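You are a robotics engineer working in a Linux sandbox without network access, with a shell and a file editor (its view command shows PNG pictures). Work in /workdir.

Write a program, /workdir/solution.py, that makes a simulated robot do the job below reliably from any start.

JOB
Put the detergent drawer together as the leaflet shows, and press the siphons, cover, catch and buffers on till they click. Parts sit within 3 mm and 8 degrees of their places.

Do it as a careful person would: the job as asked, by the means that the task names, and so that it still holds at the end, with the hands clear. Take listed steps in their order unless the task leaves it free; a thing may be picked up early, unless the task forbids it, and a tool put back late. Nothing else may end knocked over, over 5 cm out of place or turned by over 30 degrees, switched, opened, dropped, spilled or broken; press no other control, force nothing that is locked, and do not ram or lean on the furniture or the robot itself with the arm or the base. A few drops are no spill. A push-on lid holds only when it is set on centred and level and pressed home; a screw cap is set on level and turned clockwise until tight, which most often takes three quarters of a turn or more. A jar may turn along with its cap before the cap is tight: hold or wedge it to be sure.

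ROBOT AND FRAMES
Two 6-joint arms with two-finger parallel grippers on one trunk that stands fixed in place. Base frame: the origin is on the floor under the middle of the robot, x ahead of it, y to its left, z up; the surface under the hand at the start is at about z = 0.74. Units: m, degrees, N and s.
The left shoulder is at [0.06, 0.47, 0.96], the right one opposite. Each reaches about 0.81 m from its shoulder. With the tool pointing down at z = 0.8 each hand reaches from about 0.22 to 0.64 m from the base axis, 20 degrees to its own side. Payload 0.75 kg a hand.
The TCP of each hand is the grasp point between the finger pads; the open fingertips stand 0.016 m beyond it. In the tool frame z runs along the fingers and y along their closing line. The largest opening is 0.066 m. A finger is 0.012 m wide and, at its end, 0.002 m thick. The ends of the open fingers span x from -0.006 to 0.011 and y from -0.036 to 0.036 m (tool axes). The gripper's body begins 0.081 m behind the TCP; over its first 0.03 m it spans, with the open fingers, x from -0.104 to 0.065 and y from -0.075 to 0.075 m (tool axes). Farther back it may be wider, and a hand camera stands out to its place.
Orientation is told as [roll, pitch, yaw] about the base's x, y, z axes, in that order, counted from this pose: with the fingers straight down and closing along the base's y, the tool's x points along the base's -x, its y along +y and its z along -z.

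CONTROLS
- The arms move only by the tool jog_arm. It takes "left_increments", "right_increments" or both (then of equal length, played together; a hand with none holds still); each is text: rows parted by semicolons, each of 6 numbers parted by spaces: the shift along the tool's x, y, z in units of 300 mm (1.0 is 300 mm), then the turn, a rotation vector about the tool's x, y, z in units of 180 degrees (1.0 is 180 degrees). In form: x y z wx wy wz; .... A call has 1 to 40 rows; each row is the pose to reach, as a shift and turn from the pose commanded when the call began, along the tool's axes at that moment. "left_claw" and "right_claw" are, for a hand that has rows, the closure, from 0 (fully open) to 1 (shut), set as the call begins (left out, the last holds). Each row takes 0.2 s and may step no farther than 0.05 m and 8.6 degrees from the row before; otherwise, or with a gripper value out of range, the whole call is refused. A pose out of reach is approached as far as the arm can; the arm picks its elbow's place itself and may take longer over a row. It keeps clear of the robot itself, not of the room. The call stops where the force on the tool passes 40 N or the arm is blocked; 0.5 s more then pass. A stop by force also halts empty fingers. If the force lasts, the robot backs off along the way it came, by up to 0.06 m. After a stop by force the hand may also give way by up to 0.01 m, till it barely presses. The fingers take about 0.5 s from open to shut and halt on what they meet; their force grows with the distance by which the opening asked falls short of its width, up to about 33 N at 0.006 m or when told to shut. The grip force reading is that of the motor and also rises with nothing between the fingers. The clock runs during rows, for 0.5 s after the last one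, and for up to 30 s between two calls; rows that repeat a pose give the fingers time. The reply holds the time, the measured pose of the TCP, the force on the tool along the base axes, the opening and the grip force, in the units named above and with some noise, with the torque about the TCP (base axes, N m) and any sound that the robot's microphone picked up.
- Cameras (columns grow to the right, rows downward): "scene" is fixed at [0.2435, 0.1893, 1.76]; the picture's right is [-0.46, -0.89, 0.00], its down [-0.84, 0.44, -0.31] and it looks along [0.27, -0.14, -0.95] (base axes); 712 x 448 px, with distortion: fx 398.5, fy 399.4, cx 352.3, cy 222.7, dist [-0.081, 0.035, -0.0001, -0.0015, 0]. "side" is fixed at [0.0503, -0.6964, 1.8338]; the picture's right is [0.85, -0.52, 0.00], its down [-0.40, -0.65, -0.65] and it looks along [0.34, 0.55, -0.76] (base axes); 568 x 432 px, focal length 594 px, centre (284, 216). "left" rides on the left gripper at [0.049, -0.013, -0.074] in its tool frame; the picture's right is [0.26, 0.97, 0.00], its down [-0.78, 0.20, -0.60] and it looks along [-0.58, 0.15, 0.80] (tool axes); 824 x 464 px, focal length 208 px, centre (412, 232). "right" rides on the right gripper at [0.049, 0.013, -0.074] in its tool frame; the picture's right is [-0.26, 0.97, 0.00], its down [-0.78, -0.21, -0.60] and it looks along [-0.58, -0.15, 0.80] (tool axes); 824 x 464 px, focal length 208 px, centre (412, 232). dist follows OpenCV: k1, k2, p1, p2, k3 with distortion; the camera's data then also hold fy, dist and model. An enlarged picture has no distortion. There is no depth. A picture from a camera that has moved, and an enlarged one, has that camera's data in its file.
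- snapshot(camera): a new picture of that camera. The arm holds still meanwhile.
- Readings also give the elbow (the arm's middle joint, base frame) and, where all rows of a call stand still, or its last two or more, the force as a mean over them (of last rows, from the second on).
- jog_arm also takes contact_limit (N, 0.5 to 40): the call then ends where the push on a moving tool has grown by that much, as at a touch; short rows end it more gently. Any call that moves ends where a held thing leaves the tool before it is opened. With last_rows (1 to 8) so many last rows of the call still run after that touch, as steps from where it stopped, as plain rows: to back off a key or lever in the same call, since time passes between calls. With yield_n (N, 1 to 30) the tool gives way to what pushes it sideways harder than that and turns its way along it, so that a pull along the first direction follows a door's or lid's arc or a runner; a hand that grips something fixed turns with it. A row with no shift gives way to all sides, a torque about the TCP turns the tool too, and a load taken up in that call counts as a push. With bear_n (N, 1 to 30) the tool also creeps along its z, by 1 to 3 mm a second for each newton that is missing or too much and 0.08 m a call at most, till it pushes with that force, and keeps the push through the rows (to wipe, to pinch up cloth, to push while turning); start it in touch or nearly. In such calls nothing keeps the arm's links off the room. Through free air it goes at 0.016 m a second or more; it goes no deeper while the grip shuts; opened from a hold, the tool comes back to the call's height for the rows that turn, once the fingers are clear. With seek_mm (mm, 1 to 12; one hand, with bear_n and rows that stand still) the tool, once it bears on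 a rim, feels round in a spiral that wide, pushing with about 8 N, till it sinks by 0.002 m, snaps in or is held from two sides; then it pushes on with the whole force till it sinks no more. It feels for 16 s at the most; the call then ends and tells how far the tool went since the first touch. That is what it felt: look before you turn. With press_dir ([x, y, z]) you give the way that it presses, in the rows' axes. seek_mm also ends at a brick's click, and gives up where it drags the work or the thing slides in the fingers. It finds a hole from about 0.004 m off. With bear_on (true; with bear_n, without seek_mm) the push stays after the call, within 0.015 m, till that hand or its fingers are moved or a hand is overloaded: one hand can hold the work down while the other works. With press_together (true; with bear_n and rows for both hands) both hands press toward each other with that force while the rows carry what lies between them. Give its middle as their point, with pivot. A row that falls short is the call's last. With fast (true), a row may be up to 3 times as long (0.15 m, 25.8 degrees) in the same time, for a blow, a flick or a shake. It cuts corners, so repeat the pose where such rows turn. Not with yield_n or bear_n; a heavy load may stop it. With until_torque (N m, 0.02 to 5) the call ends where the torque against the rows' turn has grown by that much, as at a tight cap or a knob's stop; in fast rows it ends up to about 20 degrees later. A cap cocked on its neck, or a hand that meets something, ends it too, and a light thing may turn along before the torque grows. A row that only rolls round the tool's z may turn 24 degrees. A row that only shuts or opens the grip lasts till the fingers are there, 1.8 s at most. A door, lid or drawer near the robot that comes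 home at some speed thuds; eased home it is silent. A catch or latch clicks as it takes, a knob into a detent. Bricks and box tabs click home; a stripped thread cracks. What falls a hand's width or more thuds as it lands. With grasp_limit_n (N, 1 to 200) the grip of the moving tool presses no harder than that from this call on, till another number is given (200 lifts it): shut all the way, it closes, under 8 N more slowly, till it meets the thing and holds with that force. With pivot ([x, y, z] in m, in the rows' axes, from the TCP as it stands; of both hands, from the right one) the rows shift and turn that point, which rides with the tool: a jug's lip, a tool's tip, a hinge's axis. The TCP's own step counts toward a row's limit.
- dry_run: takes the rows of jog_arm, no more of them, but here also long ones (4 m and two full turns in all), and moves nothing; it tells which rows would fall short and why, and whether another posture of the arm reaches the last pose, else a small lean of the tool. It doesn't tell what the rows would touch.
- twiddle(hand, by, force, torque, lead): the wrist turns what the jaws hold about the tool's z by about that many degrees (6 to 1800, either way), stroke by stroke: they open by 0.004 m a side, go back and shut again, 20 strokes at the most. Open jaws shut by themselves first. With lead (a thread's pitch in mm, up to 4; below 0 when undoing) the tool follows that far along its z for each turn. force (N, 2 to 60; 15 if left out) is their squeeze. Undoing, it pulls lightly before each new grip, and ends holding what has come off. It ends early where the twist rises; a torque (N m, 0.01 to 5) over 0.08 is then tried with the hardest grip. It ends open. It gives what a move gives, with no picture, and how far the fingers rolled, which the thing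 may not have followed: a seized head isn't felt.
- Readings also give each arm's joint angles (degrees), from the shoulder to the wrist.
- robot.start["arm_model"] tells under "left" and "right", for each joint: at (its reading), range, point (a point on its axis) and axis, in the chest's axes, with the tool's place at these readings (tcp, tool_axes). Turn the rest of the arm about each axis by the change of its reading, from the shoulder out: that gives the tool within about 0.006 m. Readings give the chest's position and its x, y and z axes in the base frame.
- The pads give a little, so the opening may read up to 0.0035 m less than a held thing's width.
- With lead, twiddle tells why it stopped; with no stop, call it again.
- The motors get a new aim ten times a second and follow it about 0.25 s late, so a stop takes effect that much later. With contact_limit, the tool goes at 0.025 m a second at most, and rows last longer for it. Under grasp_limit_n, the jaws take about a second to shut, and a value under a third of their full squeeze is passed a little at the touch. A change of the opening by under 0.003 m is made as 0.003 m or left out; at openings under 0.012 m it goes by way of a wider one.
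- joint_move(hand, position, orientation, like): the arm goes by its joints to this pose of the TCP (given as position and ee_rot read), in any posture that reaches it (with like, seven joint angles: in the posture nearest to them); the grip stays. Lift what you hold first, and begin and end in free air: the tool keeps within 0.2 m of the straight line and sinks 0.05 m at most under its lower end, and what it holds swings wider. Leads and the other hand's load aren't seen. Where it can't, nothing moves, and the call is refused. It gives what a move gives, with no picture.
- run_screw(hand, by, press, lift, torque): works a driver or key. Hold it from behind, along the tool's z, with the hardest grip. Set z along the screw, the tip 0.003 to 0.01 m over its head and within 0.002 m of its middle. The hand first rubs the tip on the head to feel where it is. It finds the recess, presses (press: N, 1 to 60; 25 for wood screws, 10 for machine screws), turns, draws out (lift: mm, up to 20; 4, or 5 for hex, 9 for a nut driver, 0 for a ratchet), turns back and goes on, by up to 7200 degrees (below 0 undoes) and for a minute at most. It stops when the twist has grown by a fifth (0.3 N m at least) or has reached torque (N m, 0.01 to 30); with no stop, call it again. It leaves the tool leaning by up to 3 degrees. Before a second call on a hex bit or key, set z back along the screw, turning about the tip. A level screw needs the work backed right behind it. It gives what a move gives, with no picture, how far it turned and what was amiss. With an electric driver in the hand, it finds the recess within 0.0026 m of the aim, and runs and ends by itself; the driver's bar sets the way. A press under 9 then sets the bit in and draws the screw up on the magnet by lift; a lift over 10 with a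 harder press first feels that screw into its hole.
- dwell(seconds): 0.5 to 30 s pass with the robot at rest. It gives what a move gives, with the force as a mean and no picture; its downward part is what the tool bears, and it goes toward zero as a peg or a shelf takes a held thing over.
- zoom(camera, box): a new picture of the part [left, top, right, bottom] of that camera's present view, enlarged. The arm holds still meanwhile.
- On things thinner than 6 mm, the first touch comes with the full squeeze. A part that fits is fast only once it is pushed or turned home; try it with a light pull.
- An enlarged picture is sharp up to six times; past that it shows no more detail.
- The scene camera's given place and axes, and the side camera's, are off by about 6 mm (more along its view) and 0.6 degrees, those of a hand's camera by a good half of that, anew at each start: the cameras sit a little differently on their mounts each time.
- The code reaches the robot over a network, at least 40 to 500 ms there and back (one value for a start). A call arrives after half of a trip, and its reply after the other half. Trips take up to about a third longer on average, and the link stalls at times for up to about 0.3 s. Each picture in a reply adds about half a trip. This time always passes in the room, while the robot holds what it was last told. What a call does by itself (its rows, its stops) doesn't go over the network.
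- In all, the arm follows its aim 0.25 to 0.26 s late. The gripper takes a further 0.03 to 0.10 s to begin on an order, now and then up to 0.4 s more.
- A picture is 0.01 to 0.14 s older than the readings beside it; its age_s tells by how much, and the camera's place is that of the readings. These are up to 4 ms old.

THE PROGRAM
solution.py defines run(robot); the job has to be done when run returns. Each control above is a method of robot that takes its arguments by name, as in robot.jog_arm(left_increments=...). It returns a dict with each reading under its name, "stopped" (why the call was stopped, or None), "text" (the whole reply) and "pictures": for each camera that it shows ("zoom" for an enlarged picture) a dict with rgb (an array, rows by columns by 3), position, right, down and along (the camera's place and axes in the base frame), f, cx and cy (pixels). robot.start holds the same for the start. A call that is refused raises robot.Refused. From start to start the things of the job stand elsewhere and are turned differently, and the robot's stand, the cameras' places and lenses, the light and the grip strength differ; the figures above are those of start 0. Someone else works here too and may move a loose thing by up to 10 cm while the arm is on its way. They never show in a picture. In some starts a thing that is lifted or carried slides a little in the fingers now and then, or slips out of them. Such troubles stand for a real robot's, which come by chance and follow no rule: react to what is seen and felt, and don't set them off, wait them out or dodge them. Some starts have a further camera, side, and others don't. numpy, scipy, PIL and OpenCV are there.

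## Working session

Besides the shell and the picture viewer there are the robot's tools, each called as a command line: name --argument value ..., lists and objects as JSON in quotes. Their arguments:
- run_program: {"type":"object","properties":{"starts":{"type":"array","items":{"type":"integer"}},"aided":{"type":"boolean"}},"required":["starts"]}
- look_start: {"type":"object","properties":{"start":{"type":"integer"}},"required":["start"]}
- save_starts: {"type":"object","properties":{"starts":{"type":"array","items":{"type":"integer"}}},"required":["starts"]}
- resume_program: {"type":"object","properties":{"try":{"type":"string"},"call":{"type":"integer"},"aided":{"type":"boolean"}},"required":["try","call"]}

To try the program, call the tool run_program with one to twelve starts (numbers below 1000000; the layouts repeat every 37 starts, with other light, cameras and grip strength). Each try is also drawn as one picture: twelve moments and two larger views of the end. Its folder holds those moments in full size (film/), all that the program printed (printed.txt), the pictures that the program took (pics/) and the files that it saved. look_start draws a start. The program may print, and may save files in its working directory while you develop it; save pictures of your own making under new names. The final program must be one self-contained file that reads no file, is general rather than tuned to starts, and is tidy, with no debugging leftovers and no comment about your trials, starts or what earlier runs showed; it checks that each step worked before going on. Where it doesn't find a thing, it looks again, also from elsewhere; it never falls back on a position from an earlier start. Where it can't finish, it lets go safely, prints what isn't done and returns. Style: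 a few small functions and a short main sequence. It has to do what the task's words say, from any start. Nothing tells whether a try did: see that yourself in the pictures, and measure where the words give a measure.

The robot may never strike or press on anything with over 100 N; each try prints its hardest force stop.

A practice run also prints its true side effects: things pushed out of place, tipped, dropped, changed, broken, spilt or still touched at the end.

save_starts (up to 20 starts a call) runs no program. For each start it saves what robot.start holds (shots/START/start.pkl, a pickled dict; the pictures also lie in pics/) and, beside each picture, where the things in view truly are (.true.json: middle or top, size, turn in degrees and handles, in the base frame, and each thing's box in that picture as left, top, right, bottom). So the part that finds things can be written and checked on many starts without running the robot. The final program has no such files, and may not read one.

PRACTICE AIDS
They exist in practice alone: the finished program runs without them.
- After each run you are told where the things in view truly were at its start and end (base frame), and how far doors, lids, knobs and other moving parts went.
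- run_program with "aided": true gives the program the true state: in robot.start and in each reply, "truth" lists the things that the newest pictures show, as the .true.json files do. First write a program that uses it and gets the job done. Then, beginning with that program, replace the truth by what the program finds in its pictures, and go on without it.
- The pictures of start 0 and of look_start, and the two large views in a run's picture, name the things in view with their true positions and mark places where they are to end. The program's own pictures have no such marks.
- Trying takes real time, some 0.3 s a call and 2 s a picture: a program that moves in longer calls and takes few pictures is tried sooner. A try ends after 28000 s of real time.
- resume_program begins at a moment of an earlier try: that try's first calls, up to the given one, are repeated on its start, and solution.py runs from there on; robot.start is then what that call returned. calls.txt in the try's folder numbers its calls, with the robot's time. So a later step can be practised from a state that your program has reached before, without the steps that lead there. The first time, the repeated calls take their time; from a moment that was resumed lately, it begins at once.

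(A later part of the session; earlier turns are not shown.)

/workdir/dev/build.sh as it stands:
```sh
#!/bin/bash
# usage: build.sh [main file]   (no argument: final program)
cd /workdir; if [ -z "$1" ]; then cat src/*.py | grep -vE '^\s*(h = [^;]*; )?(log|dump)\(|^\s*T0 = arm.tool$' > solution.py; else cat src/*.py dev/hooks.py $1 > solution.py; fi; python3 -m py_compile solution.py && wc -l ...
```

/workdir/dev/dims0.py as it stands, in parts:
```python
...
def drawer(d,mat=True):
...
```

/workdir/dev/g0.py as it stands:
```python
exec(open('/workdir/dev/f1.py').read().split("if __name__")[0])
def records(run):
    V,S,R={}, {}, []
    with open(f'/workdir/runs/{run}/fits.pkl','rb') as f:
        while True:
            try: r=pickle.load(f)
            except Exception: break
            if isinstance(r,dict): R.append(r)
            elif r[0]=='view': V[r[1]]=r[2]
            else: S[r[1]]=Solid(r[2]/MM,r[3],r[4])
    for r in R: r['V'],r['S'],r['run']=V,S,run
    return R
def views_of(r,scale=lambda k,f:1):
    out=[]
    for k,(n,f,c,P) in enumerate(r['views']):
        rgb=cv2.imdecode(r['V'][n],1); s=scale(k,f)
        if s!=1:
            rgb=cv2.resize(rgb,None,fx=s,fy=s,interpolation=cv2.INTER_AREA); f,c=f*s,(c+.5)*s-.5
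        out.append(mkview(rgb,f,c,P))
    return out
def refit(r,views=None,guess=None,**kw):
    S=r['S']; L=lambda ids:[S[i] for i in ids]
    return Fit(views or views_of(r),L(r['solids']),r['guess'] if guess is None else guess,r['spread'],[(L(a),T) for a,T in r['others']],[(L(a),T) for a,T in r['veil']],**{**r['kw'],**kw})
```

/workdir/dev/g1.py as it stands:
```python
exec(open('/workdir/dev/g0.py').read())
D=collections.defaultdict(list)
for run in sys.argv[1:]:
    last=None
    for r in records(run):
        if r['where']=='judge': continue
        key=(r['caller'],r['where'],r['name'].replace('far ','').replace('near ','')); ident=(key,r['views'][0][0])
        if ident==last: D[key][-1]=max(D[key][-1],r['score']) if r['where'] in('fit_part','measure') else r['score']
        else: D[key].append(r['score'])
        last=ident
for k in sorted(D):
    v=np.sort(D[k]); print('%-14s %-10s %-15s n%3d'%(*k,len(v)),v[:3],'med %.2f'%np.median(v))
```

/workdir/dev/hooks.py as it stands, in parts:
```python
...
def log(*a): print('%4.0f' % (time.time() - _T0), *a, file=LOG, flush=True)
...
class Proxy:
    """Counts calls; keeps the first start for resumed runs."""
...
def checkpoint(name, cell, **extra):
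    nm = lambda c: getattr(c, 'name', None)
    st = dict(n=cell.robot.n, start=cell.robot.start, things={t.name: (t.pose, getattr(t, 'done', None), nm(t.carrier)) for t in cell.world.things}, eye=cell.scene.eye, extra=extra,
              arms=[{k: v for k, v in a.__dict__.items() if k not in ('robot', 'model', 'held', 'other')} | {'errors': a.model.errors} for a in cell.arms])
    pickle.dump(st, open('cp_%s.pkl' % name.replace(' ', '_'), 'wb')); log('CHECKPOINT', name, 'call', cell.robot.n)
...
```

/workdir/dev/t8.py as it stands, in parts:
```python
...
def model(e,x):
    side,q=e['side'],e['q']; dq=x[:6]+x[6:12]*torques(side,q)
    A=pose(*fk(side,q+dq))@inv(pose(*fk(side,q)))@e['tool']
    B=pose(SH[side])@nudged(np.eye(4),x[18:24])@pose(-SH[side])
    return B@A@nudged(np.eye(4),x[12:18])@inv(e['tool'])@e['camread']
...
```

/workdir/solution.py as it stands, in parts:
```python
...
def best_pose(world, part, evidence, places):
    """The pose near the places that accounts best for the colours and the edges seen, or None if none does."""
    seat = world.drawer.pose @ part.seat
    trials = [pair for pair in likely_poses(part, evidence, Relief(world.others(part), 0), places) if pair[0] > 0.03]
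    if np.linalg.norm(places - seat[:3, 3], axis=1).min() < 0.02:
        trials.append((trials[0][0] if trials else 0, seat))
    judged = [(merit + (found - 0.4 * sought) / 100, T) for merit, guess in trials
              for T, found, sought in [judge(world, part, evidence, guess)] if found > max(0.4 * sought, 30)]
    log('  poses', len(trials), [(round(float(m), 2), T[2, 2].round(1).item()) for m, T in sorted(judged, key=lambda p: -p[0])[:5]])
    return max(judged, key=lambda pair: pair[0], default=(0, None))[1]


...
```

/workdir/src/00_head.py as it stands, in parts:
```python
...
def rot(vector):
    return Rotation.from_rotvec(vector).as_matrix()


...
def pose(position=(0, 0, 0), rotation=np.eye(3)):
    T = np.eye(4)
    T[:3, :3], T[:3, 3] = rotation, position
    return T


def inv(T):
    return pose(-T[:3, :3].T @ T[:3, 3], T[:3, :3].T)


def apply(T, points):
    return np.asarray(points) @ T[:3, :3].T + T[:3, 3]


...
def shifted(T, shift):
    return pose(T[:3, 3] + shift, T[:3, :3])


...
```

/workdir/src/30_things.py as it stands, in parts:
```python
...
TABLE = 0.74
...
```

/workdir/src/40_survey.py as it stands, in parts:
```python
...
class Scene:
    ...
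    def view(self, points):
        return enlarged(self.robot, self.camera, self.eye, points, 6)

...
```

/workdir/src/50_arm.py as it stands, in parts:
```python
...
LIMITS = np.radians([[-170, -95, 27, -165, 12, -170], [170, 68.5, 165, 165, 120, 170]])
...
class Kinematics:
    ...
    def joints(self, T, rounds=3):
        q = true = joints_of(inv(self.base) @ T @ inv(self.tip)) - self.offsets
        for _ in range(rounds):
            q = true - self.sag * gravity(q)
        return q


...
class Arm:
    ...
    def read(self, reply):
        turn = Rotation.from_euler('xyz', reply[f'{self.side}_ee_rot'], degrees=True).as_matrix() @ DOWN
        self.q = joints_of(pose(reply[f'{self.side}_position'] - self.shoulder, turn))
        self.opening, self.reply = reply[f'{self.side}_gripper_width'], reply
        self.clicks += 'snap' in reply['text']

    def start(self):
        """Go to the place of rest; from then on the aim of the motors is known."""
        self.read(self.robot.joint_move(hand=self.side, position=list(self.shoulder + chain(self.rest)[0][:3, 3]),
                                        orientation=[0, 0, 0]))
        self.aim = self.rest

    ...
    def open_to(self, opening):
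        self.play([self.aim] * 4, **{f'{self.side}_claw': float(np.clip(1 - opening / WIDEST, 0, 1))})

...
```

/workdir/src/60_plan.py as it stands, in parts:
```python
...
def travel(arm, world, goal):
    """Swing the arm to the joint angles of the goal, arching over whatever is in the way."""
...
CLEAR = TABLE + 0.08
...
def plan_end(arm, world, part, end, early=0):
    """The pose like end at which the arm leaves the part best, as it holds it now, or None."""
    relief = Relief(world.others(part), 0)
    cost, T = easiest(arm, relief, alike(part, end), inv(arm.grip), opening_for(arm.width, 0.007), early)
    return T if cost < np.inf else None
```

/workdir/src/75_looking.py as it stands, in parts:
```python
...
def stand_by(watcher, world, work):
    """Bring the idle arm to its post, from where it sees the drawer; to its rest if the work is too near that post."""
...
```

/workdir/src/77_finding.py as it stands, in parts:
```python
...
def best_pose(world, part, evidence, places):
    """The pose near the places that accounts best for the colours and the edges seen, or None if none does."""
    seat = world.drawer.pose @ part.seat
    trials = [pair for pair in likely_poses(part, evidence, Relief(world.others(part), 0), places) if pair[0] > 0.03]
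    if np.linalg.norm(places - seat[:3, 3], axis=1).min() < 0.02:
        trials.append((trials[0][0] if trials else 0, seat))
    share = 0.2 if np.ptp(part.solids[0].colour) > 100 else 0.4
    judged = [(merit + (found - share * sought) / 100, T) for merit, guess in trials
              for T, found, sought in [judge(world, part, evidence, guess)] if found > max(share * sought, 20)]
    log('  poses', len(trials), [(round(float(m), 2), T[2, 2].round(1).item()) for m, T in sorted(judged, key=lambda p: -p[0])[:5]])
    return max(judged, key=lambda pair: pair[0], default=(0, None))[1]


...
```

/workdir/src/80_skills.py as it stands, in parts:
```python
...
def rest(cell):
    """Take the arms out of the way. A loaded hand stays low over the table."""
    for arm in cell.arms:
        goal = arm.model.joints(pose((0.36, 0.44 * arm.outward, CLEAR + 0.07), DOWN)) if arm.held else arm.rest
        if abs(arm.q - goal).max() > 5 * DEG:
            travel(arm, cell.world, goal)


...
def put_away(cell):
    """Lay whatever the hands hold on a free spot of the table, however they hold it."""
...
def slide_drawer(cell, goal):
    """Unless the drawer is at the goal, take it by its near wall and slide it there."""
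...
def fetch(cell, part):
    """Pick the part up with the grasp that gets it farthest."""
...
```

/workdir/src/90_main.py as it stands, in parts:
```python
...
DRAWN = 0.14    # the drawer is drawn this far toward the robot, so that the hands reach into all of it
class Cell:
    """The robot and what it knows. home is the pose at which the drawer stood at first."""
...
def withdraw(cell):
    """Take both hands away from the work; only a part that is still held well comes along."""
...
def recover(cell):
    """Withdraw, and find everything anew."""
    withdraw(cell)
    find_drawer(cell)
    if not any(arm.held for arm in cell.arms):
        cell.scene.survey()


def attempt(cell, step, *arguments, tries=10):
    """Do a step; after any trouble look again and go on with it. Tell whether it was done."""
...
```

```bash
cd /workdir; python3 - <<'E'
def sub(f,a,b,n=1):
    s=open(f).read(); assert s.count(a)>=1,(f,a); open(f,'w').write(s.replace(a,b,n))
sub('src/77_finding.py','(found - share * sought) / 100','(found - 0.4 * sought) / 100')
E
cat > dev/h4.py <<'E'
CHANCE = {'divider': 0.0, 'front': 0.5}
def drop(cell, part, rng):
    """Test only: let the part fall from the air."""
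    world = cell.world; a, b = part.pose[:3, 3], (world.drawer.pose @ part.seat)[:3, 3]
    fetch(cell, part); arm = part.carrier; k = rng.choice([0.1, 0.5, 0.8, 1, 1])
    T = pose(a + k * (b - a) + rng.normal(size=3) * 0.006, rot(rng.normal(size=3) * [0.15, 0.15, 0.2]) @ (arm.tool @ arm.grip)[:3, :3])
    if k == 1:
        end = plan_end(arm, world, part, world.drawer.pose @ part.seat, part.early)
        if end is not None: T[:3, :3] = rot(rng.normal(size=3) * 0.1) @ end[:3, :3]
    T = shifted(T, (CLEAR - apply(T, part.corners)[:, 2].min()) * Z)
    stand_by(arm.other, world, T[:3, 3])
    travel(arm, world, np.clip(arm.model.joints(T @ inv(arm.grip)), LIMITS[0], LIMITS[1]))
    arm.open_to(arm.width + 0.012); arm.open_to(0)
    log('DROP', part.name, k)
def run(real):
    cell = Cell(Proxy(real)); world = cell.world; rng = np.random.default_rng(int(real.start['left_position'][0] * 1e4)); out = []
    try:
        attempt(cell, look_round)
        for arm in cell.arms: attempt(cell, calibrate, arm)
        for part in world.parts:
            dropped = rng.random() < CHANCE.get(part.name.split()[-1], 0.6)
            if dropped:
                slide_drawer(cell, shifted(cell.home, -DRAWN * cell.home[:3, 1] * (part is not world.parts[-1])))
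                attempt(cell, drop, part, rng, tries=2)
                recover(cell); checkpoint('drop ' + part.name, cell, home=cell.home)
                cv2.imwrite('drop_%s.jpg' % part.name.replace(' ', '_'), cell.scene.view([(x, y, TABLE) for x in (0.3, 0.65) for y in (-0.4, 0.3)]).rgb[:, :, ::-1])
            ok = attempt(cell, put_on, part, tries=5)
            if dropped or not ok: log('RESULT', part.name, ok); out.append(part.name + ('+' if ok else ' FAILED'))
            if not ok: attempt(cell, lambda c: (withdraw(c), put_away(c), rest(c)), tries=2)
        attempt(cell, finish, tries=2)
    except Exception as t:
        print('FAILED', repr(t)); log(traceback.format_exc())
    sys.stdout = _OUT; print('real %.0f' % (time.time() - _T0), out)
import io
_OUT = sys.stdout
_print = print
def print(*a):
    if not str(a[0]).startswith('Trouble'): _print(*a)
E
sed -i 's/sys.stdout = _OUT; //; /^import io$/d; /^_OUT = /d' dev/h4.py; dev/build.sh dev/h4.py
```

```text
2076 solution.py
```

run_program --starts '[47,51,52,53,54,55]'

```text
start 47: the program crashed; ended at 6 s after 4 calls; force stops 0; side effects: none; picture: runs/038_start47/film.png
truly, at the start (base frame, m): long divider middle [0.552, 0.18, 0.768], turned -1.0 degrees; long divider middle [0.551, 0.132, 0.768], turned -1.0 degrees; liquid gate middle [0.677, -0.305, 0.776], turned -107.0 degrees; prewash baffle middle [0.723, -0.319, 0.776], turned -107.0 degrees; powder sieve middle [0.695, -0.413, 0.771], turned -104.0 degrees; drawer front middle [0.637, 0.258, 0.77], turned -106.0 degrees; blue siphon middle [0.596, -0.307, 0.76], turned -113.0 degrees; pink siphon middle [0.556, -0.305, 0.76], turned -102.0 degrees; softener cover middle [0.621, -0.434, 0.749], turned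 -82.0 degrees; rubber buffer middle [0.393, -0.213, 0.748], turned -86.0 degrees; rubber buffer middle [0.414, -0.289, 0.748], turned -65.0 degrees; release catch middle [0.38, -0.346, 0.749], turned -114.0 degrees; detergent drawer middle [0.55, -0.082, 0.773], turned -90.0 degrees; divider holder middle [0.552, 0.158, 0.748], turned -91.0 degrees; gate holder middle [0.7, -0.312, 0.748], turned -107.0 degrees
truly, at the end (base frame, m): long divider middle [0.552, 0.18, 0.768], turned -1.0 degrees; long divider middle [0.551, 0.132, 0.768], turned -1.0 degrees; liquid gate middle [0.677, -0.305, 0.776], turned -107.0 degrees; prewash baffle middle [0.723, -0.319, 0.776], turned -107.0 degrees; powder sieve middle [0.695, -0.413, 0.771], turned -104.0 degrees; drawer front middle [0.637, 0.258, 0.77], turned -106.0 degrees; blue siphon middle [0.596, -0.307, 0.76], turned -113.0 degrees; pink siphon middle [0.556, -0.305, 0.76], turned -102.0 degrees; softener cover middle [0.621, -0.434, 0.749], turned -82.0 degrees; rubber buffer middle [0.393, -0.213, 0.748], turned -86.0 degrees; rubber buffer middle [0.414, -0.289, 0.748], turned -65.0 degrees; release catch middle [0.38, -0.346, 0.749], turned -114.0 degrees
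FAILED TypeError("print() got an unexpected keyword argument 'file'")
Traceback (most recent call last):
  File "solution.py", line 2058, in run
    attempt(cell, look_round)
    ~~~~~~~^^^^^^^^^^^^^^^^^^
  File "solution.py", line 1901, in attempt
    step(cell, *arguments)
    ~~~~^^^^^^^^^^^^^^^^^^
  File "solution.py", line 1912, in look_round
    cell.scene.level()
    ~~~~~~~~~~~~~~~~^^
  File "solution.py", line 660, in level
    if not self.find_drawer(height=12, tilt=0.6):
           ~~~~~~~~~~~~~~~~^^^^^^^^^^^^^^^^^^^^^
  File "solution.py", line 651, in find_drawer
    fit = self.measure(drawer, guesses, height, tilt)
  File "solution.py", line 626, in measure
    fits = [Fit([view], thing.solids, guess, spread, self.world.supposing(thing, guess), spacing=4) for guess in guesses]
            ~~~^^^^^^^^^^^^^^^^^^^^^^^^^^^^^^^^^^^^^^^^^^^^^^^^^^^^^^^^^^^^^^^^^^^^^^^^^^^^^^^^^^^^
  File "solution.py", line 1967, in _fit
    log('  fit', _N[0], f.f_code.co_name, th.name if th else '', 's%.2f n%d' % (self.score, self.count), (g[:3] * 1e3).round(1), (g[3:] / DEG).round(1), '%.1fs' % (time.time() - t))
    ~~~^^^^^^^^^^^^^^^^^^^^^^^^^^^^^^^^^^^^^^^^^^^^^^^^^^^^^^^^^^^^^^^^^^^^^^^^^^^^^^^^^^^^^^^^^^^^^^^^^^^^^^^^^^^^^^^^^^^^^^^^^^^^^^^^^^^^^^^^^^^^^^^^^^^^^^^^^^^^^^^^^^^^^^^^^^^^^^
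  File "solution.py", line 1953, in log
    def log(*a): print('%4.0f' % (time.time() - _T0), *a, file=LOG, flush=True)
                 ~~~~~^^^^^^^^^^^^^^^^^^^^^^^^^^^^^^^^^^^^^^^^^^^^^^^^^^^^^^^^^
TypeError: print() got an unexpected keyword argument 'file'

During handling of the above exception, another exception occurred:

Traceback (most recent call last):
  File "solution.py", line 2072, in run
    print('FAILED', repr(t)); log(traceback.format_exc())
                              ~~~^^^^^^^^^^^^^^^^^^^^^^^^
  File "solution.py", line 1953, in log
    def log(*a): print('%4.0f' % (time.time() - _T0), *a, file=LOG, flush=True)
                 ~~~~~^^^^^^^^^^^^^^^^^^^^^^^^^^^^^^^^^^^^^^^^^^^^^^^^^^^^^^^^^
TypeError: print() got an unexpected keyword argument 'file'

start 51: the program crashed; ended at 6 s after 4 calls; force stops 0; side effects: none; picture: runs/038_start51/film.png
truly, at the start (base frame, m): long divider middle [0.553, 0.193, 0.768], turned 7.0 degrees; long divider middle [0.559, 0.145, 0.768], turned 7.0 degrees; liquid gate middle [0.693, -0.309, 0.776], turned -83.0 degrees; prewash baffle middle [0.741, -0.303, 0.776], turned -83.0 degrees; powder sieve middle [0.695, -0.423, 0.771], turned -73.0 degrees; drawer front middle [0.629, 0.279, 0.77], turned -98.0 degrees; blue siphon middle [0.613, -0.279, 0.76], turned -66.0 degrees; pink siphon middle [0.418, -0.215, 0.76], turned -112.0 degrees; softener cover middle [0.582, -0.449, 0.749], turned -82.0 degrees; rubber buffer middle [0.474, -0.295, 0.748], turned -118.0 degrees; rubber buffer middle [0.427, -0.278, 0.748], turned -65.0 degrees; release catch middle [0.487, -0.426, 0.749], turned -112.0 degrees; detergent drawer middle [0.55, -0.082, 0.773], turned -90.0 degrees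; divider holder middle [0.556, 0.172, 0.748], turned -83.0 degrees; gate holder middle [0.717, -0.306, 0.748], turned -83.0 degrees
truly, at the end (base frame, m): long divider middle [0.553, 0.193, 0.768], turned 7.0 degrees; long divider middle [0.559, 0.145, 0.768], turned 7.0 degrees; liquid gate middle [0.693, -0.309, 0.776], turned -83.0 degrees; prewash baffle middle [0.741, -0.303, 0.776], turned -83.0 degrees; powder sieve middle [0.695, -0.423, 0.771], turned -73.0 degrees; drawer front middle [0.629, 0.279, 0.77], turned -98.0 degrees; blue siphon middle [0.613, -0.279, 0.76], turned -66.0 degrees; pink siphon middle [0.418, -0.215, 0.76], turned -112.0 degrees; softener cover middle [0.582, -0.449, 0.749], turned -82.0 degrees; rubber buffer middle [0.474, -0.295, 0.748], turned -118.0 degrees; rubber buffer middle [0.427, -0.278, 0.748], turned -65.0 degrees; release catch middle [0.487, -0.426, 0.749], turned -112.0 degrees
FAILED TypeError("print() got an unexpected keyword argument 'file'")
Traceback (most recent call last):
  File "solution.py", line 2058, in run
    attempt(cell, look_round)
    ~~~~~~~^^^^^^^^^^^^^^^^^^
  File "solution.py", line 1901, in attempt
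    step(cell, *arguments)
    ~~~~^^^^^^^^^^^^^^^^^^
  File "solution.py", line 1912, in look_round
    cell.scene.level()
    ~~~~~~~~~~~~~~~~^^
  File "solution.py", line 660, in level
    if not self.find_drawer(height=12, tilt=0.6):
           ~~~~~~~~~~~~~~~~^^^^^^^^^^^^^^^^^^^^^
  File "solution.py", line 651, in find_drawer
    fit = self.measure(drawer, guesses, height, tilt)
  File "solution.py", line 626, in measure
    fits = [Fit([view], thing.solids, guess, spread, self.world.supposing(thing, guess), spacing=4) for guess in guesses]
            ~~~^^^^^^^^^^^^^^^^^^^^^^^^^^^^^^^^^^^^^^^^^^^^^^^^^^^^^^^^^^^^^^^^^^^^^^^^^^^^^^^^^^^^
  File "solution.py", line 1967, in _fit
    log('  fit', _N[0], f.f_code.co_name, th.name if th else '', 's%.2f n%d' % (self.score, self.count), (g[:3] * 1e3).round(1), (g[3:] / DEG).round(1), '%.1fs' % (time.time() - t))
    ~~~^^^^^^^^^^^^^^^^^^^^^^^^^^^^^^^^^^^^^^^^^^^^^^^^^^^^^^^^^^^^^^^^^^^^^^^^^^^^^^^^^^^^^^^^^^^^^^^^^^^^^^^^^^^^^^^^^^^^^^^^^^^^^^^^^^^^^^^^^^^^^^^^^^^^^^^^^^^^^^^^^^^^^^^^^^^^^^
  File "solution.py", line 1953, in log
    def log(*a): print('%4.0f' % (time.time() - _T0), *a, file=LOG, flush=True)
                 ~~~~~^^^^^^^^^^^^^^^^^^^^^^^^^^^^^^^^^^^^^^^^^^^^^^^^^^^^^^^^^
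TypeError: print() got an unexpected keyword argument 'file'

During handling of the above exception, another exception occurred:

Traceback (most recent call last):
  File "solution.py", line 2072, in run
    print('FAILED', repr(t)); log(traceback.format_exc())
                              ~~~^^^^^^^^^^^^^^^^^^^^^^^^
  File "solution.py", line 1953, in log
    def log(*a): print('%4.0f' % (time.time() - _T0), *a, file=LOG, flush=True)
                 ~~~~~^^^^^^^^^^^^^^^^^^^^^^^^^^^^^^^^^^^^^^^^^^^^^^^^^^^^^^^^^
TypeError: print() got an unexpected keyword argument 'file'

start 52: the program crashed; ended at 6 s after 4 calls; force stops 0; side effects: none; picture: runs/038_start52/film.png
truly, at the start (base frame, m): long divider middle [0.6, 0.267, 0.768], turned -2.0 degrees; long divider middle [0.598, 0.219, 0.768], turned -2.0 degrees; liquid gate middle [0.623, -0.194, 0.776], turned -88.0 degrees; prewash baffle middle [0.671, -0.192, 0.776], turned -88.0 degrees; powder sieve middle [0.667, -0.277, 0.771], turned -121.0 degrees; drawer front middle [0.536, 0.346, 0.77], turned -86.0 degrees; blue siphon middle [0.523, -0.205, 0.76], turned -98.0 degrees; pink siphon middle [0.515, -0.279, 0.76], turned -82.0 degrees; softener cover middle [0.57, -0.31, 0.749], turned -97.0 degrees; rubber buffer middle [0.423, -0.194, 0.748], turned -78.0 degrees; rubber buffer middle [0.38, -0.224, 0.748], turned -113.0 degrees; release catch middle [0.379, -0.166, 0.749], turned -96.0 degrees; gate holder middle [0.647, -0.193, 0.748], turned -88.0 degrees; detergent drawer middle [0.55, 0.018, 0.773], turned -90.0 degrees
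truly, at the end (base frame, m): long divider middle [0.6, 0.267, 0.768], turned -2.0 degrees; long divider middle [0.598, 0.219, 0.768], turned -2.0 degrees; liquid gate middle [0.623, -0.194, 0.776], turned -88.0 degrees; prewash baffle middle [0.671, -0.192, 0.776], turned -88.0 degrees; powder sieve middle [0.667, -0.277, 0.771], turned -121.0 degrees; drawer front middle [0.536, 0.346, 0.77], turned -86.0 degrees; blue siphon middle [0.523, -0.205, 0.76], turned -98.0 degrees; pink siphon middle [0.515, -0.279, 0.76], turned -82.0 degrees; softener cover middle [0.57, -0.31, 0.749], turned -97.0 degrees; rubber buffer middle [0.423, -0.194, 0.748], turned -78.0 degrees; rubber buffer middle [0.38, -0.224, 0.748], turned -113.0 degrees; release catch middle [0.379, -0.166, 0.749], turned -96.0 degrees
FAILED TypeError("print() got an unexpected keyword argument 'file'")
Traceback (most recent call last):
  File "solution.py", line 2058, in run
    attempt(cell, look_round)
    ~~~~~~~^^^^^^^^^^^^^^^^^^
  File "solution.py", line 1901, in attempt
    step(cell, *arguments)
    ~~~~^^^^^^^^^^^^^^^^^^
  File "solution.py", line 1912, in look_round
    cell.scene.level()
    ~~~~~~~~~~~~~~~~^^
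  File "solution.py", line 660, in level
    if not self.find_drawer(height=12, tilt=0.6):
           ~~~~~~~~~~~~~~~~^^^^^^^^^^^^^^^^^^^^^
  File "solution.py", line 651, in find_drawer
    fit = self.measure(drawer, guesses, height, tilt)
  File "solution.py", line 626, in measure
    fits = [Fit([view], thing.solids, guess, spread, self.world.supposing(thing, guess), spacing=4) for guess in guesses]
            ~~~^^^^^^^^^^^^^^^^^^^^^^^^^^^^^^^^^^^^^^^^^^^^^^^^^^^^^^^^^^^^^^^^^^^^^^^^^^^^^^^^^^^^
  File "solution.py", line 1967, in _fit
    log('  fit', _N[0], f.f_code.co_name, th.name if th else '', 's%.2f n%d' % (self.score, self.count), (g[:3] * 1e3).round(1), (g[3:] / DEG).round(1), '%.1fs' % (time.time() - t))
    ~~~^^^^^^^^^^^^^^^^^^^^^^^^^^^^^^^^^^^^^^^^^^^^^^^^^^^^^^^^^^^^^^^^^^^^^^^^^^^^^^^^^^^^^^^^^^^^^^^^^^^^^^^^^^^^^^^^^^^^^^^^^^^^^^^^^^^^^^^^^^^^^^^^^^^^^^^^^^^^^^^^^^^^^^^^^^^^^^
  File "solution.py", line 1953, in log
    def log(*a): print('%4.0f' % (time.time() - _T0), *a, file=LOG, flush=True)
                 ~~~~~^^^^^^^^^^^^^^^^^^^^^^^^^^^^^^^^^^^^^^^^^^^^^^^^^^^^^^^^^
TypeError: print() got an unexpected keyword argument 'file'

During handling of the above exception, another exception occurred:

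Traceback (most recent call last):
  File "solution.py", line 2072, in run
    print('FAILED', repr(t)); log(traceback.format_exc())
                              ~~~^^^^^^^^^^^^^^^^^^^^^^^^
  File "solution.py", line 1953, in log
    def log(*a): print('%4.0f' % (time.time() - _T0), *a, file=LOG, flush=True)
                 ~~~~~^^^^^^^^^^^^^^^^^^^^^^^^^^^^^^^^^^^^^^^^^^^^^^^^^^^^^^^^^
TypeError: print() got an unexpected keyword argument 'file'

start 53: the program crashed; ended at 6 s after 4 calls; force stops 0; side effects: none; picture: runs/038_start53/film.png
truly, at the start (base frame, m): long divider middle [0.569, 0.284, 0.768], turned 3.0 degrees; long divider middle [0.572, 0.236, 0.768], turned 3.0 degrees; liquid gate middle [0.626, -0.2, 0.776], turned -111.0 degrees; prewash baffle middle [0.67, -0.217, 0.776], turned -111.0 degrees; powder sieve middle [0.636, -0.339, 0.771], turned -118.0 degrees; drawer front middle [0.584, 0.378, 0.77], turned -69.0 degrees; blue siphon middle [0.568, -0.188, 0.76], turned -82.0 degrees; pink siphon middle [0.517, -0.247, 0.76], turned -65.0 degrees; softener cover middle [0.564, -0.323, 0.749], turned -88.0 degrees; rubber buffer middle [0.366, -0.071, 0.748], turned -91.0 degrees; rubber buffer middle [0.348, -0.202, 0.748], turned -117.0 degrees; release catch middle [0.355, -0.26, 0.749], turned -127.0 degrees; detergent drawer middle [0.55, 0.018, 0.773], turned -90.0 degrees; divider holder middle [0.57, 0.262, 0.748], turned -87.0 degrees
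truly, at the end (base frame, m): long divider middle [0.569, 0.284, 0.768], turned 3.0 degrees; long divider middle [0.572, 0.236, 0.768], turned 3.0 degrees; liquid gate middle [0.626, -0.2, 0.776], turned -111.0 degrees; prewash baffle middle [0.67, -0.217, 0.776], turned -111.0 degrees; powder sieve middle [0.636, -0.339, 0.771], turned -118.0 degrees; drawer front middle [0.584, 0.378, 0.77], turned -69.0 degrees; blue siphon middle [0.568, -0.188, 0.76], turned -82.0 degrees; pink siphon middle [0.517, -0.247, 0.76], turned -65.0 degrees; softener cover middle [0.564, -0.323, 0.749], turned -88.0 degrees; rubber buffer middle [0.366, -0.071, 0.748], turned -91.0 degrees; rubber buffer middle [0.348, -0.202, 0.748], turned -117.0 degrees; release catch middle [0.355, -0.26, 0.749], turned -127.0 degrees
FAILED TypeError("print() got an unexpected keyword argument 'file'")
Traceback (most recent call last):
  File "solution.py", line 2058, in run
    attempt(cell, look_round)
    ~~~~~~~^^^^^^^^^^^^^^^^^^
  File "solution.py", line 1901, in attempt
    step(cell, *arguments)
    ~~~~^^^^^^^^^^^^^^^^^^
  File "solution.py", line 1912, in look_round
    cell.scene.level()
    ~~~~~~~~~~~~~~~~^^
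  File "solution.py", line 660, in level
    if not self.find_drawer(height=12, tilt=0.6):
           ~~~~~~~~~~~~~~~~^^^^^^^^^^^^^^^^^^^^^
  File "solution.py", line 651, in find_drawer
    fit = self.measure(drawer, guesses, height, tilt)
  File "solution.py", line 626, in measure
    fits = [Fit([view], thing.solids, guess, spread, self.world.supposing(thing, guess), spacing=4) for guess in guesses]
            ~~~^^^^^^^^^^^^^^^^^^^^^^^^^^^^^^^^^^^^^^^^^^^^^^^^^^^^^^^^^^^^^^^^^^^^^^^^^^^^^^^^^^^^
  File "solution.py", line 1967, in _fit
    log('  fit', _N[0], f.f_code.co_name, th.name if th else '', 's%.2f n%d' % (self.score, self.count), (g[:3] * 1e3).round(1), (g[3:] / DEG).round(1), '%.1fs' % (time.time() - t))
    ~~~^^^^^^^^^^^^^^^^^^^^^^^^^^^^^^^^^^^^^^^^^^^^^^^^^^^^^^^^^^^^^^^^^^^^^^^^^^^^^^^^^^^^^^^^^^^^^^^^^^^^^^^^^^^^^^^^^^^^^^^^^^^^^^^^^^^^^^^^^^^^^^^^^^^^^^^^^^^^^^^^^^^^^^^^^^^^^^
  File "solution.py", line 1953, in log
    def log(*a): print('%4.0f' % (time.time() - _T0), *a, file=LOG, flush=True)
                 ~~~~~^^^^^^^^^^^^^^^^^^^^^^^^^^^^^^^^^^^^^^^^^^^^^^^^^^^^^^^^^
TypeError: print() got an unexpected keyword argument 'file'

During handling of the above exception, another exception occurred:

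Traceback (most recent call last):
  File "solution.py", line 2072, in run
    print('FAILED', repr(t)); log(traceback.format_exc())
                              ~~~^^^^^^^^^^^^^^^^^^^^^^^^
  File "solution.py", line 1953, in log
    def log(*a): print('%4.0f' % (time.time() - _T0), *a, file=LOG, flush=True)
                 ~~~~~^^^^^^^^^^^^^^^^^^^^^^^^^^^^^^^^^^^^^^^^^^^^^^^^^^^^^^^^^
TypeError: print() got an unexpected keyword argument 'file'

start 54: the program crashed; ended at 6 s after 4 calls; force stops 0; side effects: none; picture: runs/038_start54/film.png
truly, at the start (base frame, m): long divider middle [0.539, 0.287, 0.768], turned 9.0 degrees; long divider middle [0.547, 0.239, 0.768], turned 9.0 degrees; liquid gate middle [0.662, -0.208, 0.776], turned -73.0 degrees; prewash baffle middle [0.708, -0.194, 0.776], turned -73.0 degrees; powder sieve middle [0.696, -0.309, 0.771], turned -116.0 degrees; drawer front middle [0.64, 0.406, 0.77], turned -124.0 degrees; blue siphon middle [0.533, -0.198, 0.76], turned -112.0 degrees; pink siphon middle [0.577, -0.24, 0.76], turned -93.0 degrees; softener cover middle [0.577, -0.334, 0.749], turned -94.0 degrees; rubber buffer middle [0.375, -0.083, 0.748], turned -81.0 degrees; rubber buffer middle [0.523, -0.245, 0.748], turned -95.0 degrees; release catch middle [0.406, -0.224, 0.749], turned -127.0 degrees; detergent drawer middle [0.55, 0.018, 0.773], turned -90.0 degrees; divider holder middle [0.542, 0.265, 0.748], turned -81.0 degrees; gate holder middle [0.685, -0.201, 0.748], turned -73.0 degrees
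truly, at the end (base frame, m): long divider middle [0.539, 0.287, 0.768], turned 9.0 degrees; long divider middle [0.547, 0.239, 0.768], turned 9.0 degrees; liquid gate middle [0.662, -0.208, 0.776], turned -73.0 degrees; prewash baffle middle [0.708, -0.194, 0.776], turned -73.0 degrees; powder sieve middle [0.696, -0.309, 0.771], turned -116.0 degrees; drawer front middle [0.64, 0.406, 0.77], turned -124.0 degrees; blue siphon middle [0.533, -0.198, 0.76], turned -112.0 degrees; pink siphon middle [0.577, -0.24, 0.76], turned -93.0 degrees; softener cover middle [0.577, -0.334, 0.749], turned -94.0 degrees; rubber buffer middle [0.375, -0.083, 0.748], turned -81.0 degrees; rubber buffer middle [0.523, -0.245, 0.748], turned -95.0 degrees; release catch middle [0.406, -0.224, 0.749], turned -127.0 degrees
FAILED TypeError("print() got an unexpected keyword argument 'file'")
Traceback (most recent call last):
  File "solution.py", line 2058, in run
    attempt(cell, look_round)
    ~~~~~~~^^^^^^^^^^^^^^^^^^
  File "solution.py", line 1901, in attempt
    step(cell, *arguments)
    ~~~~^^^^^^^^^^^^^^^^^^
  File "solution.py", line 1912, in look_round
    cell.scene.level()
    ~~~~~~~~~~~~~~~~^^
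  File "solution.py", line 660, in level
    if not self.find_drawer(height=12, tilt=0.6):
           ~~~~~~~~~~~~~~~~^^^^^^^^^^^^^^^^^^^^^
  File "solution.py", line 651, in find_drawer
    fit = self.measure(drawer, guesses, height, tilt)
  File "solution.py", line 626, in measure
    fits = [Fit([view], thing.solids, guess, spread, self.world.supposing(thing, guess), spacing=4) for guess in guesses]
            ~~~^^^^^^^^^^^^^^^^^^^^^^^^^^^^^^^^^^^^^^^^^^^^^^^^^^^^^^^^^^^^^^^^^^^^^^^^^^^^^^^^^^^^
  File "solution.py", line 1967, in _fit
    log('  fit', _N[0], f.f_code.co_name, th.name if th else '', 's%.2f n%d' % (self.score, self.count), (g[:3] * 1e3).round(1), (g[3:] / DEG).round(1), '%.1fs' % (time.time() - t))
    ~~~^^^^^^^^^^^^^^^^^^^^^^^^^^^^^^^^^^^^^^^^^^^^^^^^^^^^^^^^^^^^^^^^^^^^^^^^^^^^^^^^^^^^^^^^^^^^^^^^^^^^^^^^^^^^^^^^^^^^^^^^^^^^^^^^^^^^^^^^^^^^^^^^^^^^^^^^^^^^^^^^^^^^^^^^^^^^^^
  File "solution.py", line 1953, in log
    def log(*a): print('%4.0f' % (time.time() - _T0), *a, file=LOG, flush=True)
                 ~~~~~^^^^^^^^^^^^^^^^^^^^^^^^^^^^^^^^^^^^^^^^^^^^^^^^^^^^^^^^^
TypeError: print() got an unexpected keyword argument 'file'

During handling of the above exception, another exception occurred:

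Traceback (most recent call last):
  File "solution.py", line 2072, in run
    print('FAILED', repr(t)); log(traceback.format_exc())
                              ~~~^^^^^^^^^^^^^^^^^^^^^^^^
  File "solution.py", line 1953, in log
    def log(*a): print('%4.0f' % (time.time() - _T0), *a, file=LOG, flush=True)
                 ~~~~~^^^^^^^^^^^^^^^^^^^^^^^^^^^^^^^^^^^^^^^^^^^^^^^^^^^^^^^^^
TypeError: print() got an unexpected keyword argument 'file'

start 55: the program crashed; ended at 6 s after 4 calls; force stops 0; side effects: none; picture: runs/038_start55/film.png
truly, at the start (base frame, m): long divider middle [0.474, 0.283, 0.768], turned 6.0 degrees; long divider middle [0.479, 0.235, 0.768], turned 6.0 degrees; liquid gate middle [0.651, -0.191, 0.776], turned -93.0 degrees; prewash baffle middle [0.699, -0.193, 0.776], turned -93.0 degrees; powder sieve middle [0.625, -0.322, 0.771], turned -88.0 degrees; drawer front middle [0.502, 0.409, 0.77], turned -55.0 degrees; blue siphon middle [0.427, -0.169, 0.76], turned -94.0 degrees; pink siphon middle [0.597, -0.195, 0.76], turned -102.0 degrees; softener cover middle [0.541, -0.34, 0.749], turned -102.0 degrees; rubber buffer middle [0.501, -0.187, 0.748], turned -71.0 degrees; rubber buffer middle [0.357, -0.115, 0.748], turned -65.0 degrees; release catch middle [0.395, -0.291, 0.749], turned -78.0 degrees; divider holder middle [0.477, 0.261, 0.748], turned -84.0 degrees; detergent drawer middle [0.55, 0.018, 0.773], turned -90.0 degrees; gate holder middle [0.675, -0.192, 0.748], turned -93.0 degrees
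truly, at the end (base frame, m): long divider middle [0.474, 0.283, 0.768], turned 6.0 degrees; long divider middle [0.479, 0.235, 0.768], turned 6.0 degrees; liquid gate middle [0.651, -0.191, 0.776], turned -93.0 degrees; prewash baffle middle [0.699, -0.193, 0.776], turned -93.0 degrees; powder sieve middle [0.625, -0.322, 0.771], turned -88.0 degrees; drawer front middle [0.502, 0.409, 0.77], turned -55.0 degrees; blue siphon middle [0.427, -0.169, 0.76], turned -94.0 degrees; pink siphon middle [0.597, -0.195, 0.76], turned -102.0 degrees; softener cover middle [0.541, -0.34, 0.749], turned -102.0 degrees; rubber buffer middle [0.501, -0.187, 0.748], turned -71.0 degrees; rubber buffer middle [0.357, -0.115, 0.748], turned -65.0 degrees; release catch middle [0.395, -0.291, 0.749], turned -78.0 degrees
FAILED TypeError("print() got an unexpected keyword argument 'file'")
Traceback (most recent call last):
  File "solution.py", line 2058, in run
    attempt(cell, look_round)
    ~~~~~~~^^^^^^^^^^^^^^^^^^
  File "solution.py", line 1901, in attempt
    step(cell, *arguments)
    ~~~~^^^^^^^^^^^^^^^^^^
  File "solution.py", line 1912, in look_round
    cell.scene.level()
    ~~~~~~~~~~~~~~~~^^
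  File "solution.py", line 660, in level
    if not self.find_drawer(height=12, tilt=0.6):
           ~~~~~~~~~~~~~~~~^^^^^^^^^^^^^^^^^^^^^
  File "solution.py", line 651, in find_drawer
    fit = self.measure(drawer, guesses, height, tilt)
  File "solution.py", line 626, in measure
    fits = [Fit([view], thing.solids, guess, spread, self.world.supposing(thing, guess), spacing=4) for guess in guesses]
            ~~~^^^^^^^^^^^^^^^^^^^^^^^^^^^^^^^^^^^^^^^^^^^^^^^^^^^^^^^^^^^^^^^^^^^^^^^^^^^^^^^^^^^^
  File "solution.py", line 1967, in _fit
    log('  fit', _N[0], f.f_code.co_name, th.name if th else '', 's%.2f n%d' % (self.score, self.count), (g[:3] * 1e3).round(1), (g[3:] / DEG).round(1), '%.1fs' % (time.time() - t))
    ~~~^^^^^^^^^^^^^^^^^^^^^^^^^^^^^^^^^^^^^^^^^^^^^^^^^^^^^^^^^^^^^^^^^^^^^^^^^^^^^^^^^^^^^^^^^^^^^^^^^^^^^^^^^^^^^^^^^^^^^^^^^^^^^^^^^^^^^^^^^^^^^^^^^^^^^^^^^^^^^^^^^^^^^^^^^^^^^^
  File "solution.py", line 1953, in log
    def log(*a): print('%4.0f' % (time.time() - _T0), *a, file=LOG, flush=True)
                 ~~~~~^^^^^^^^^^^^^^^^^^^^^^^^^^^^^^^^^^^^^^^^^^^^^^^^^^^^^^^^^
TypeError: print() got an unexpected keyword argument 'file'

During handling of the above exception, another exception occurred:

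Traceback (most recent call last):
  File "solution.py", line 2072, in run
    print('FAILED', repr(t)); log(traceback.format_exc())
                              ~~~^^^^^^^^^^^^^^^^^^^^^^^^
  File "solution.py", line 1953, in log
    def log(*a): print('%4.0f' % (time.time() - _T0), *a, file=LOG, flush=True)
                 ~~~~~^^^^^^^^^^^^^^^^^^^^^^^^^^^^^^^^^^^^^^^^^^^^^^^^^^^^^^^^^
TypeError: print() got an unexpected keyword argument 'file'
```

```bash
cd /workdir; ls; cat dev/h4.py; cat dev/m4.py; cat dev/build.sh; wc -l src/*
```

```text
__pycache__
bak
dev
pics
runs
shots
solution.py
src
start0
v
CHANCE = {'divider': 0.0, 'front': 0.5}
def drop(cell, part, rng):
    """Test only: let the part fall from the air."""
    world = cell.world; a, b = part.pose[:3, 3], (world.drawer.pose @ part.seat)[:3, 3]
    fetch(cell, part); arm = part.carrier; k = rng.choice([0.1, 0.5, 0.8, 1, 1])
    T = pose(a + k * (b - a) + rng.normal(size=3) * 0.006, rot(rng.normal(size=3) * [0.15, 0.15, 0.2]) @ (arm.tool @ arm.grip)[:3, :3])
    if k == 1:
        end = plan_end(arm, world, part, world.drawer.pose @ part.seat, part.early)
        if end is not None: T[:3, :3] = rot(rng.normal(size=3) * 0.1) @ end[:3, :3]
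    T = shifted(T, (CLEAR - apply(T, part.corners)[:, 2].min()) * Z)
    stand_by(arm.other, world, T[:3, 3])
    travel(arm, world, np.clip(arm.model.joints(T @ inv(arm.grip)), LIMITS[0], LIMITS[1]))
    arm.open_to(arm.width + 0.012); arm.open_to(0)
    log('DROP', part.name, k)
def run(real):
    cell = Cell(Proxy(real)); world = cell.world; rng = np.random.default_rng(int(real.start['left_position'][0] * 1e4)); out = []
    try:
        attempt(cell, look_round)
        for arm in cell.arms: attempt(cell, calibrate, arm)
        for part in world.parts:
            dropped = rng.random() < CHANCE.get(part.name.split()[-1], 0.6)
            if dropped:
                slide_drawer(cell, shifted(cell.home, -DRAWN * cell.home[:3, 1] * (part is not world.parts[-1])))
                attempt(cell, drop, part, rng, tries=2)
                recover(cell); checkpoint('drop ' + part.name, cell, home=cell.home)
                cv2.imwrite('drop_%s.jpg' % part.name.replace(' ', '_'), cell.scene.view([(x, y, TABLE) for x in (0.3, 0.65) for y in (-0.4, 0.3)]).rgb[:, :, ::-1])
            ok = attempt(cell, put_on, part, tries=5)
            if dropped or not ok: log('RESULT', part.name, ok); out.append(part.name + ('+' if ok else ' FAILED'))
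            if not ok: attempt(cell, lambda c: (withdraw(c), put_away(c), rest(c)), tries=2)
        attempt(cell, finish, tries=2)
    except Exception as t:
        print('FAILED', repr(t)); log(traceback.format_exc())
    print('real %.0f' % (time.time() - _T0), out)
_print = print
def print(*a):
    if not str(a[0]).startswith('Trouble'): _print(*a)
_put_on = put_on
def put_on(cell, part):
    _put_on(cell, part); checkpoint(part.name, cell, home=cell.home)
_cal = calibrate
def calibrate(cell, arm):
    _cal(cell, arm); checkpoint('cal', cell, home=cell.home)
_run = run
def run(real):
    try: _run(Proxy(real))
    except Exception as t:
        print('FAILED', repr(t)); log(traceback.format_exc())
    print('real %.0f' % (time.time() - _T0))
#!/bin/bash
# usage: build.sh [main file]   (no argument: final program)
cd /workdir; if [ -z "$1" ]; then cat src/*.py | grep -vE '^\s*(h = [^;]*; )?(log|dump)\(|^\s*T0 = arm.tool$' > solution.py; else cat src/*.py dev/hooks.py $1 > solution.py; fi; python3 -m py_compile solution.py && wc -l solution.py
   72 src/00_head.py
   55 src/10_shapes.py
  190 src/20_vision.py
  151 src/30_things.py
  217 src/40_survey.py
  212 src/50_arm.py
  159 src/60_plan.py
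   98 src/70_calibrate.py
  100 src/75_looking.py
  166 src/77_finding.py
  312 src/80_skills.py
  122 src/85_handover.py
   93 src/90_main.py
 1947 total
```

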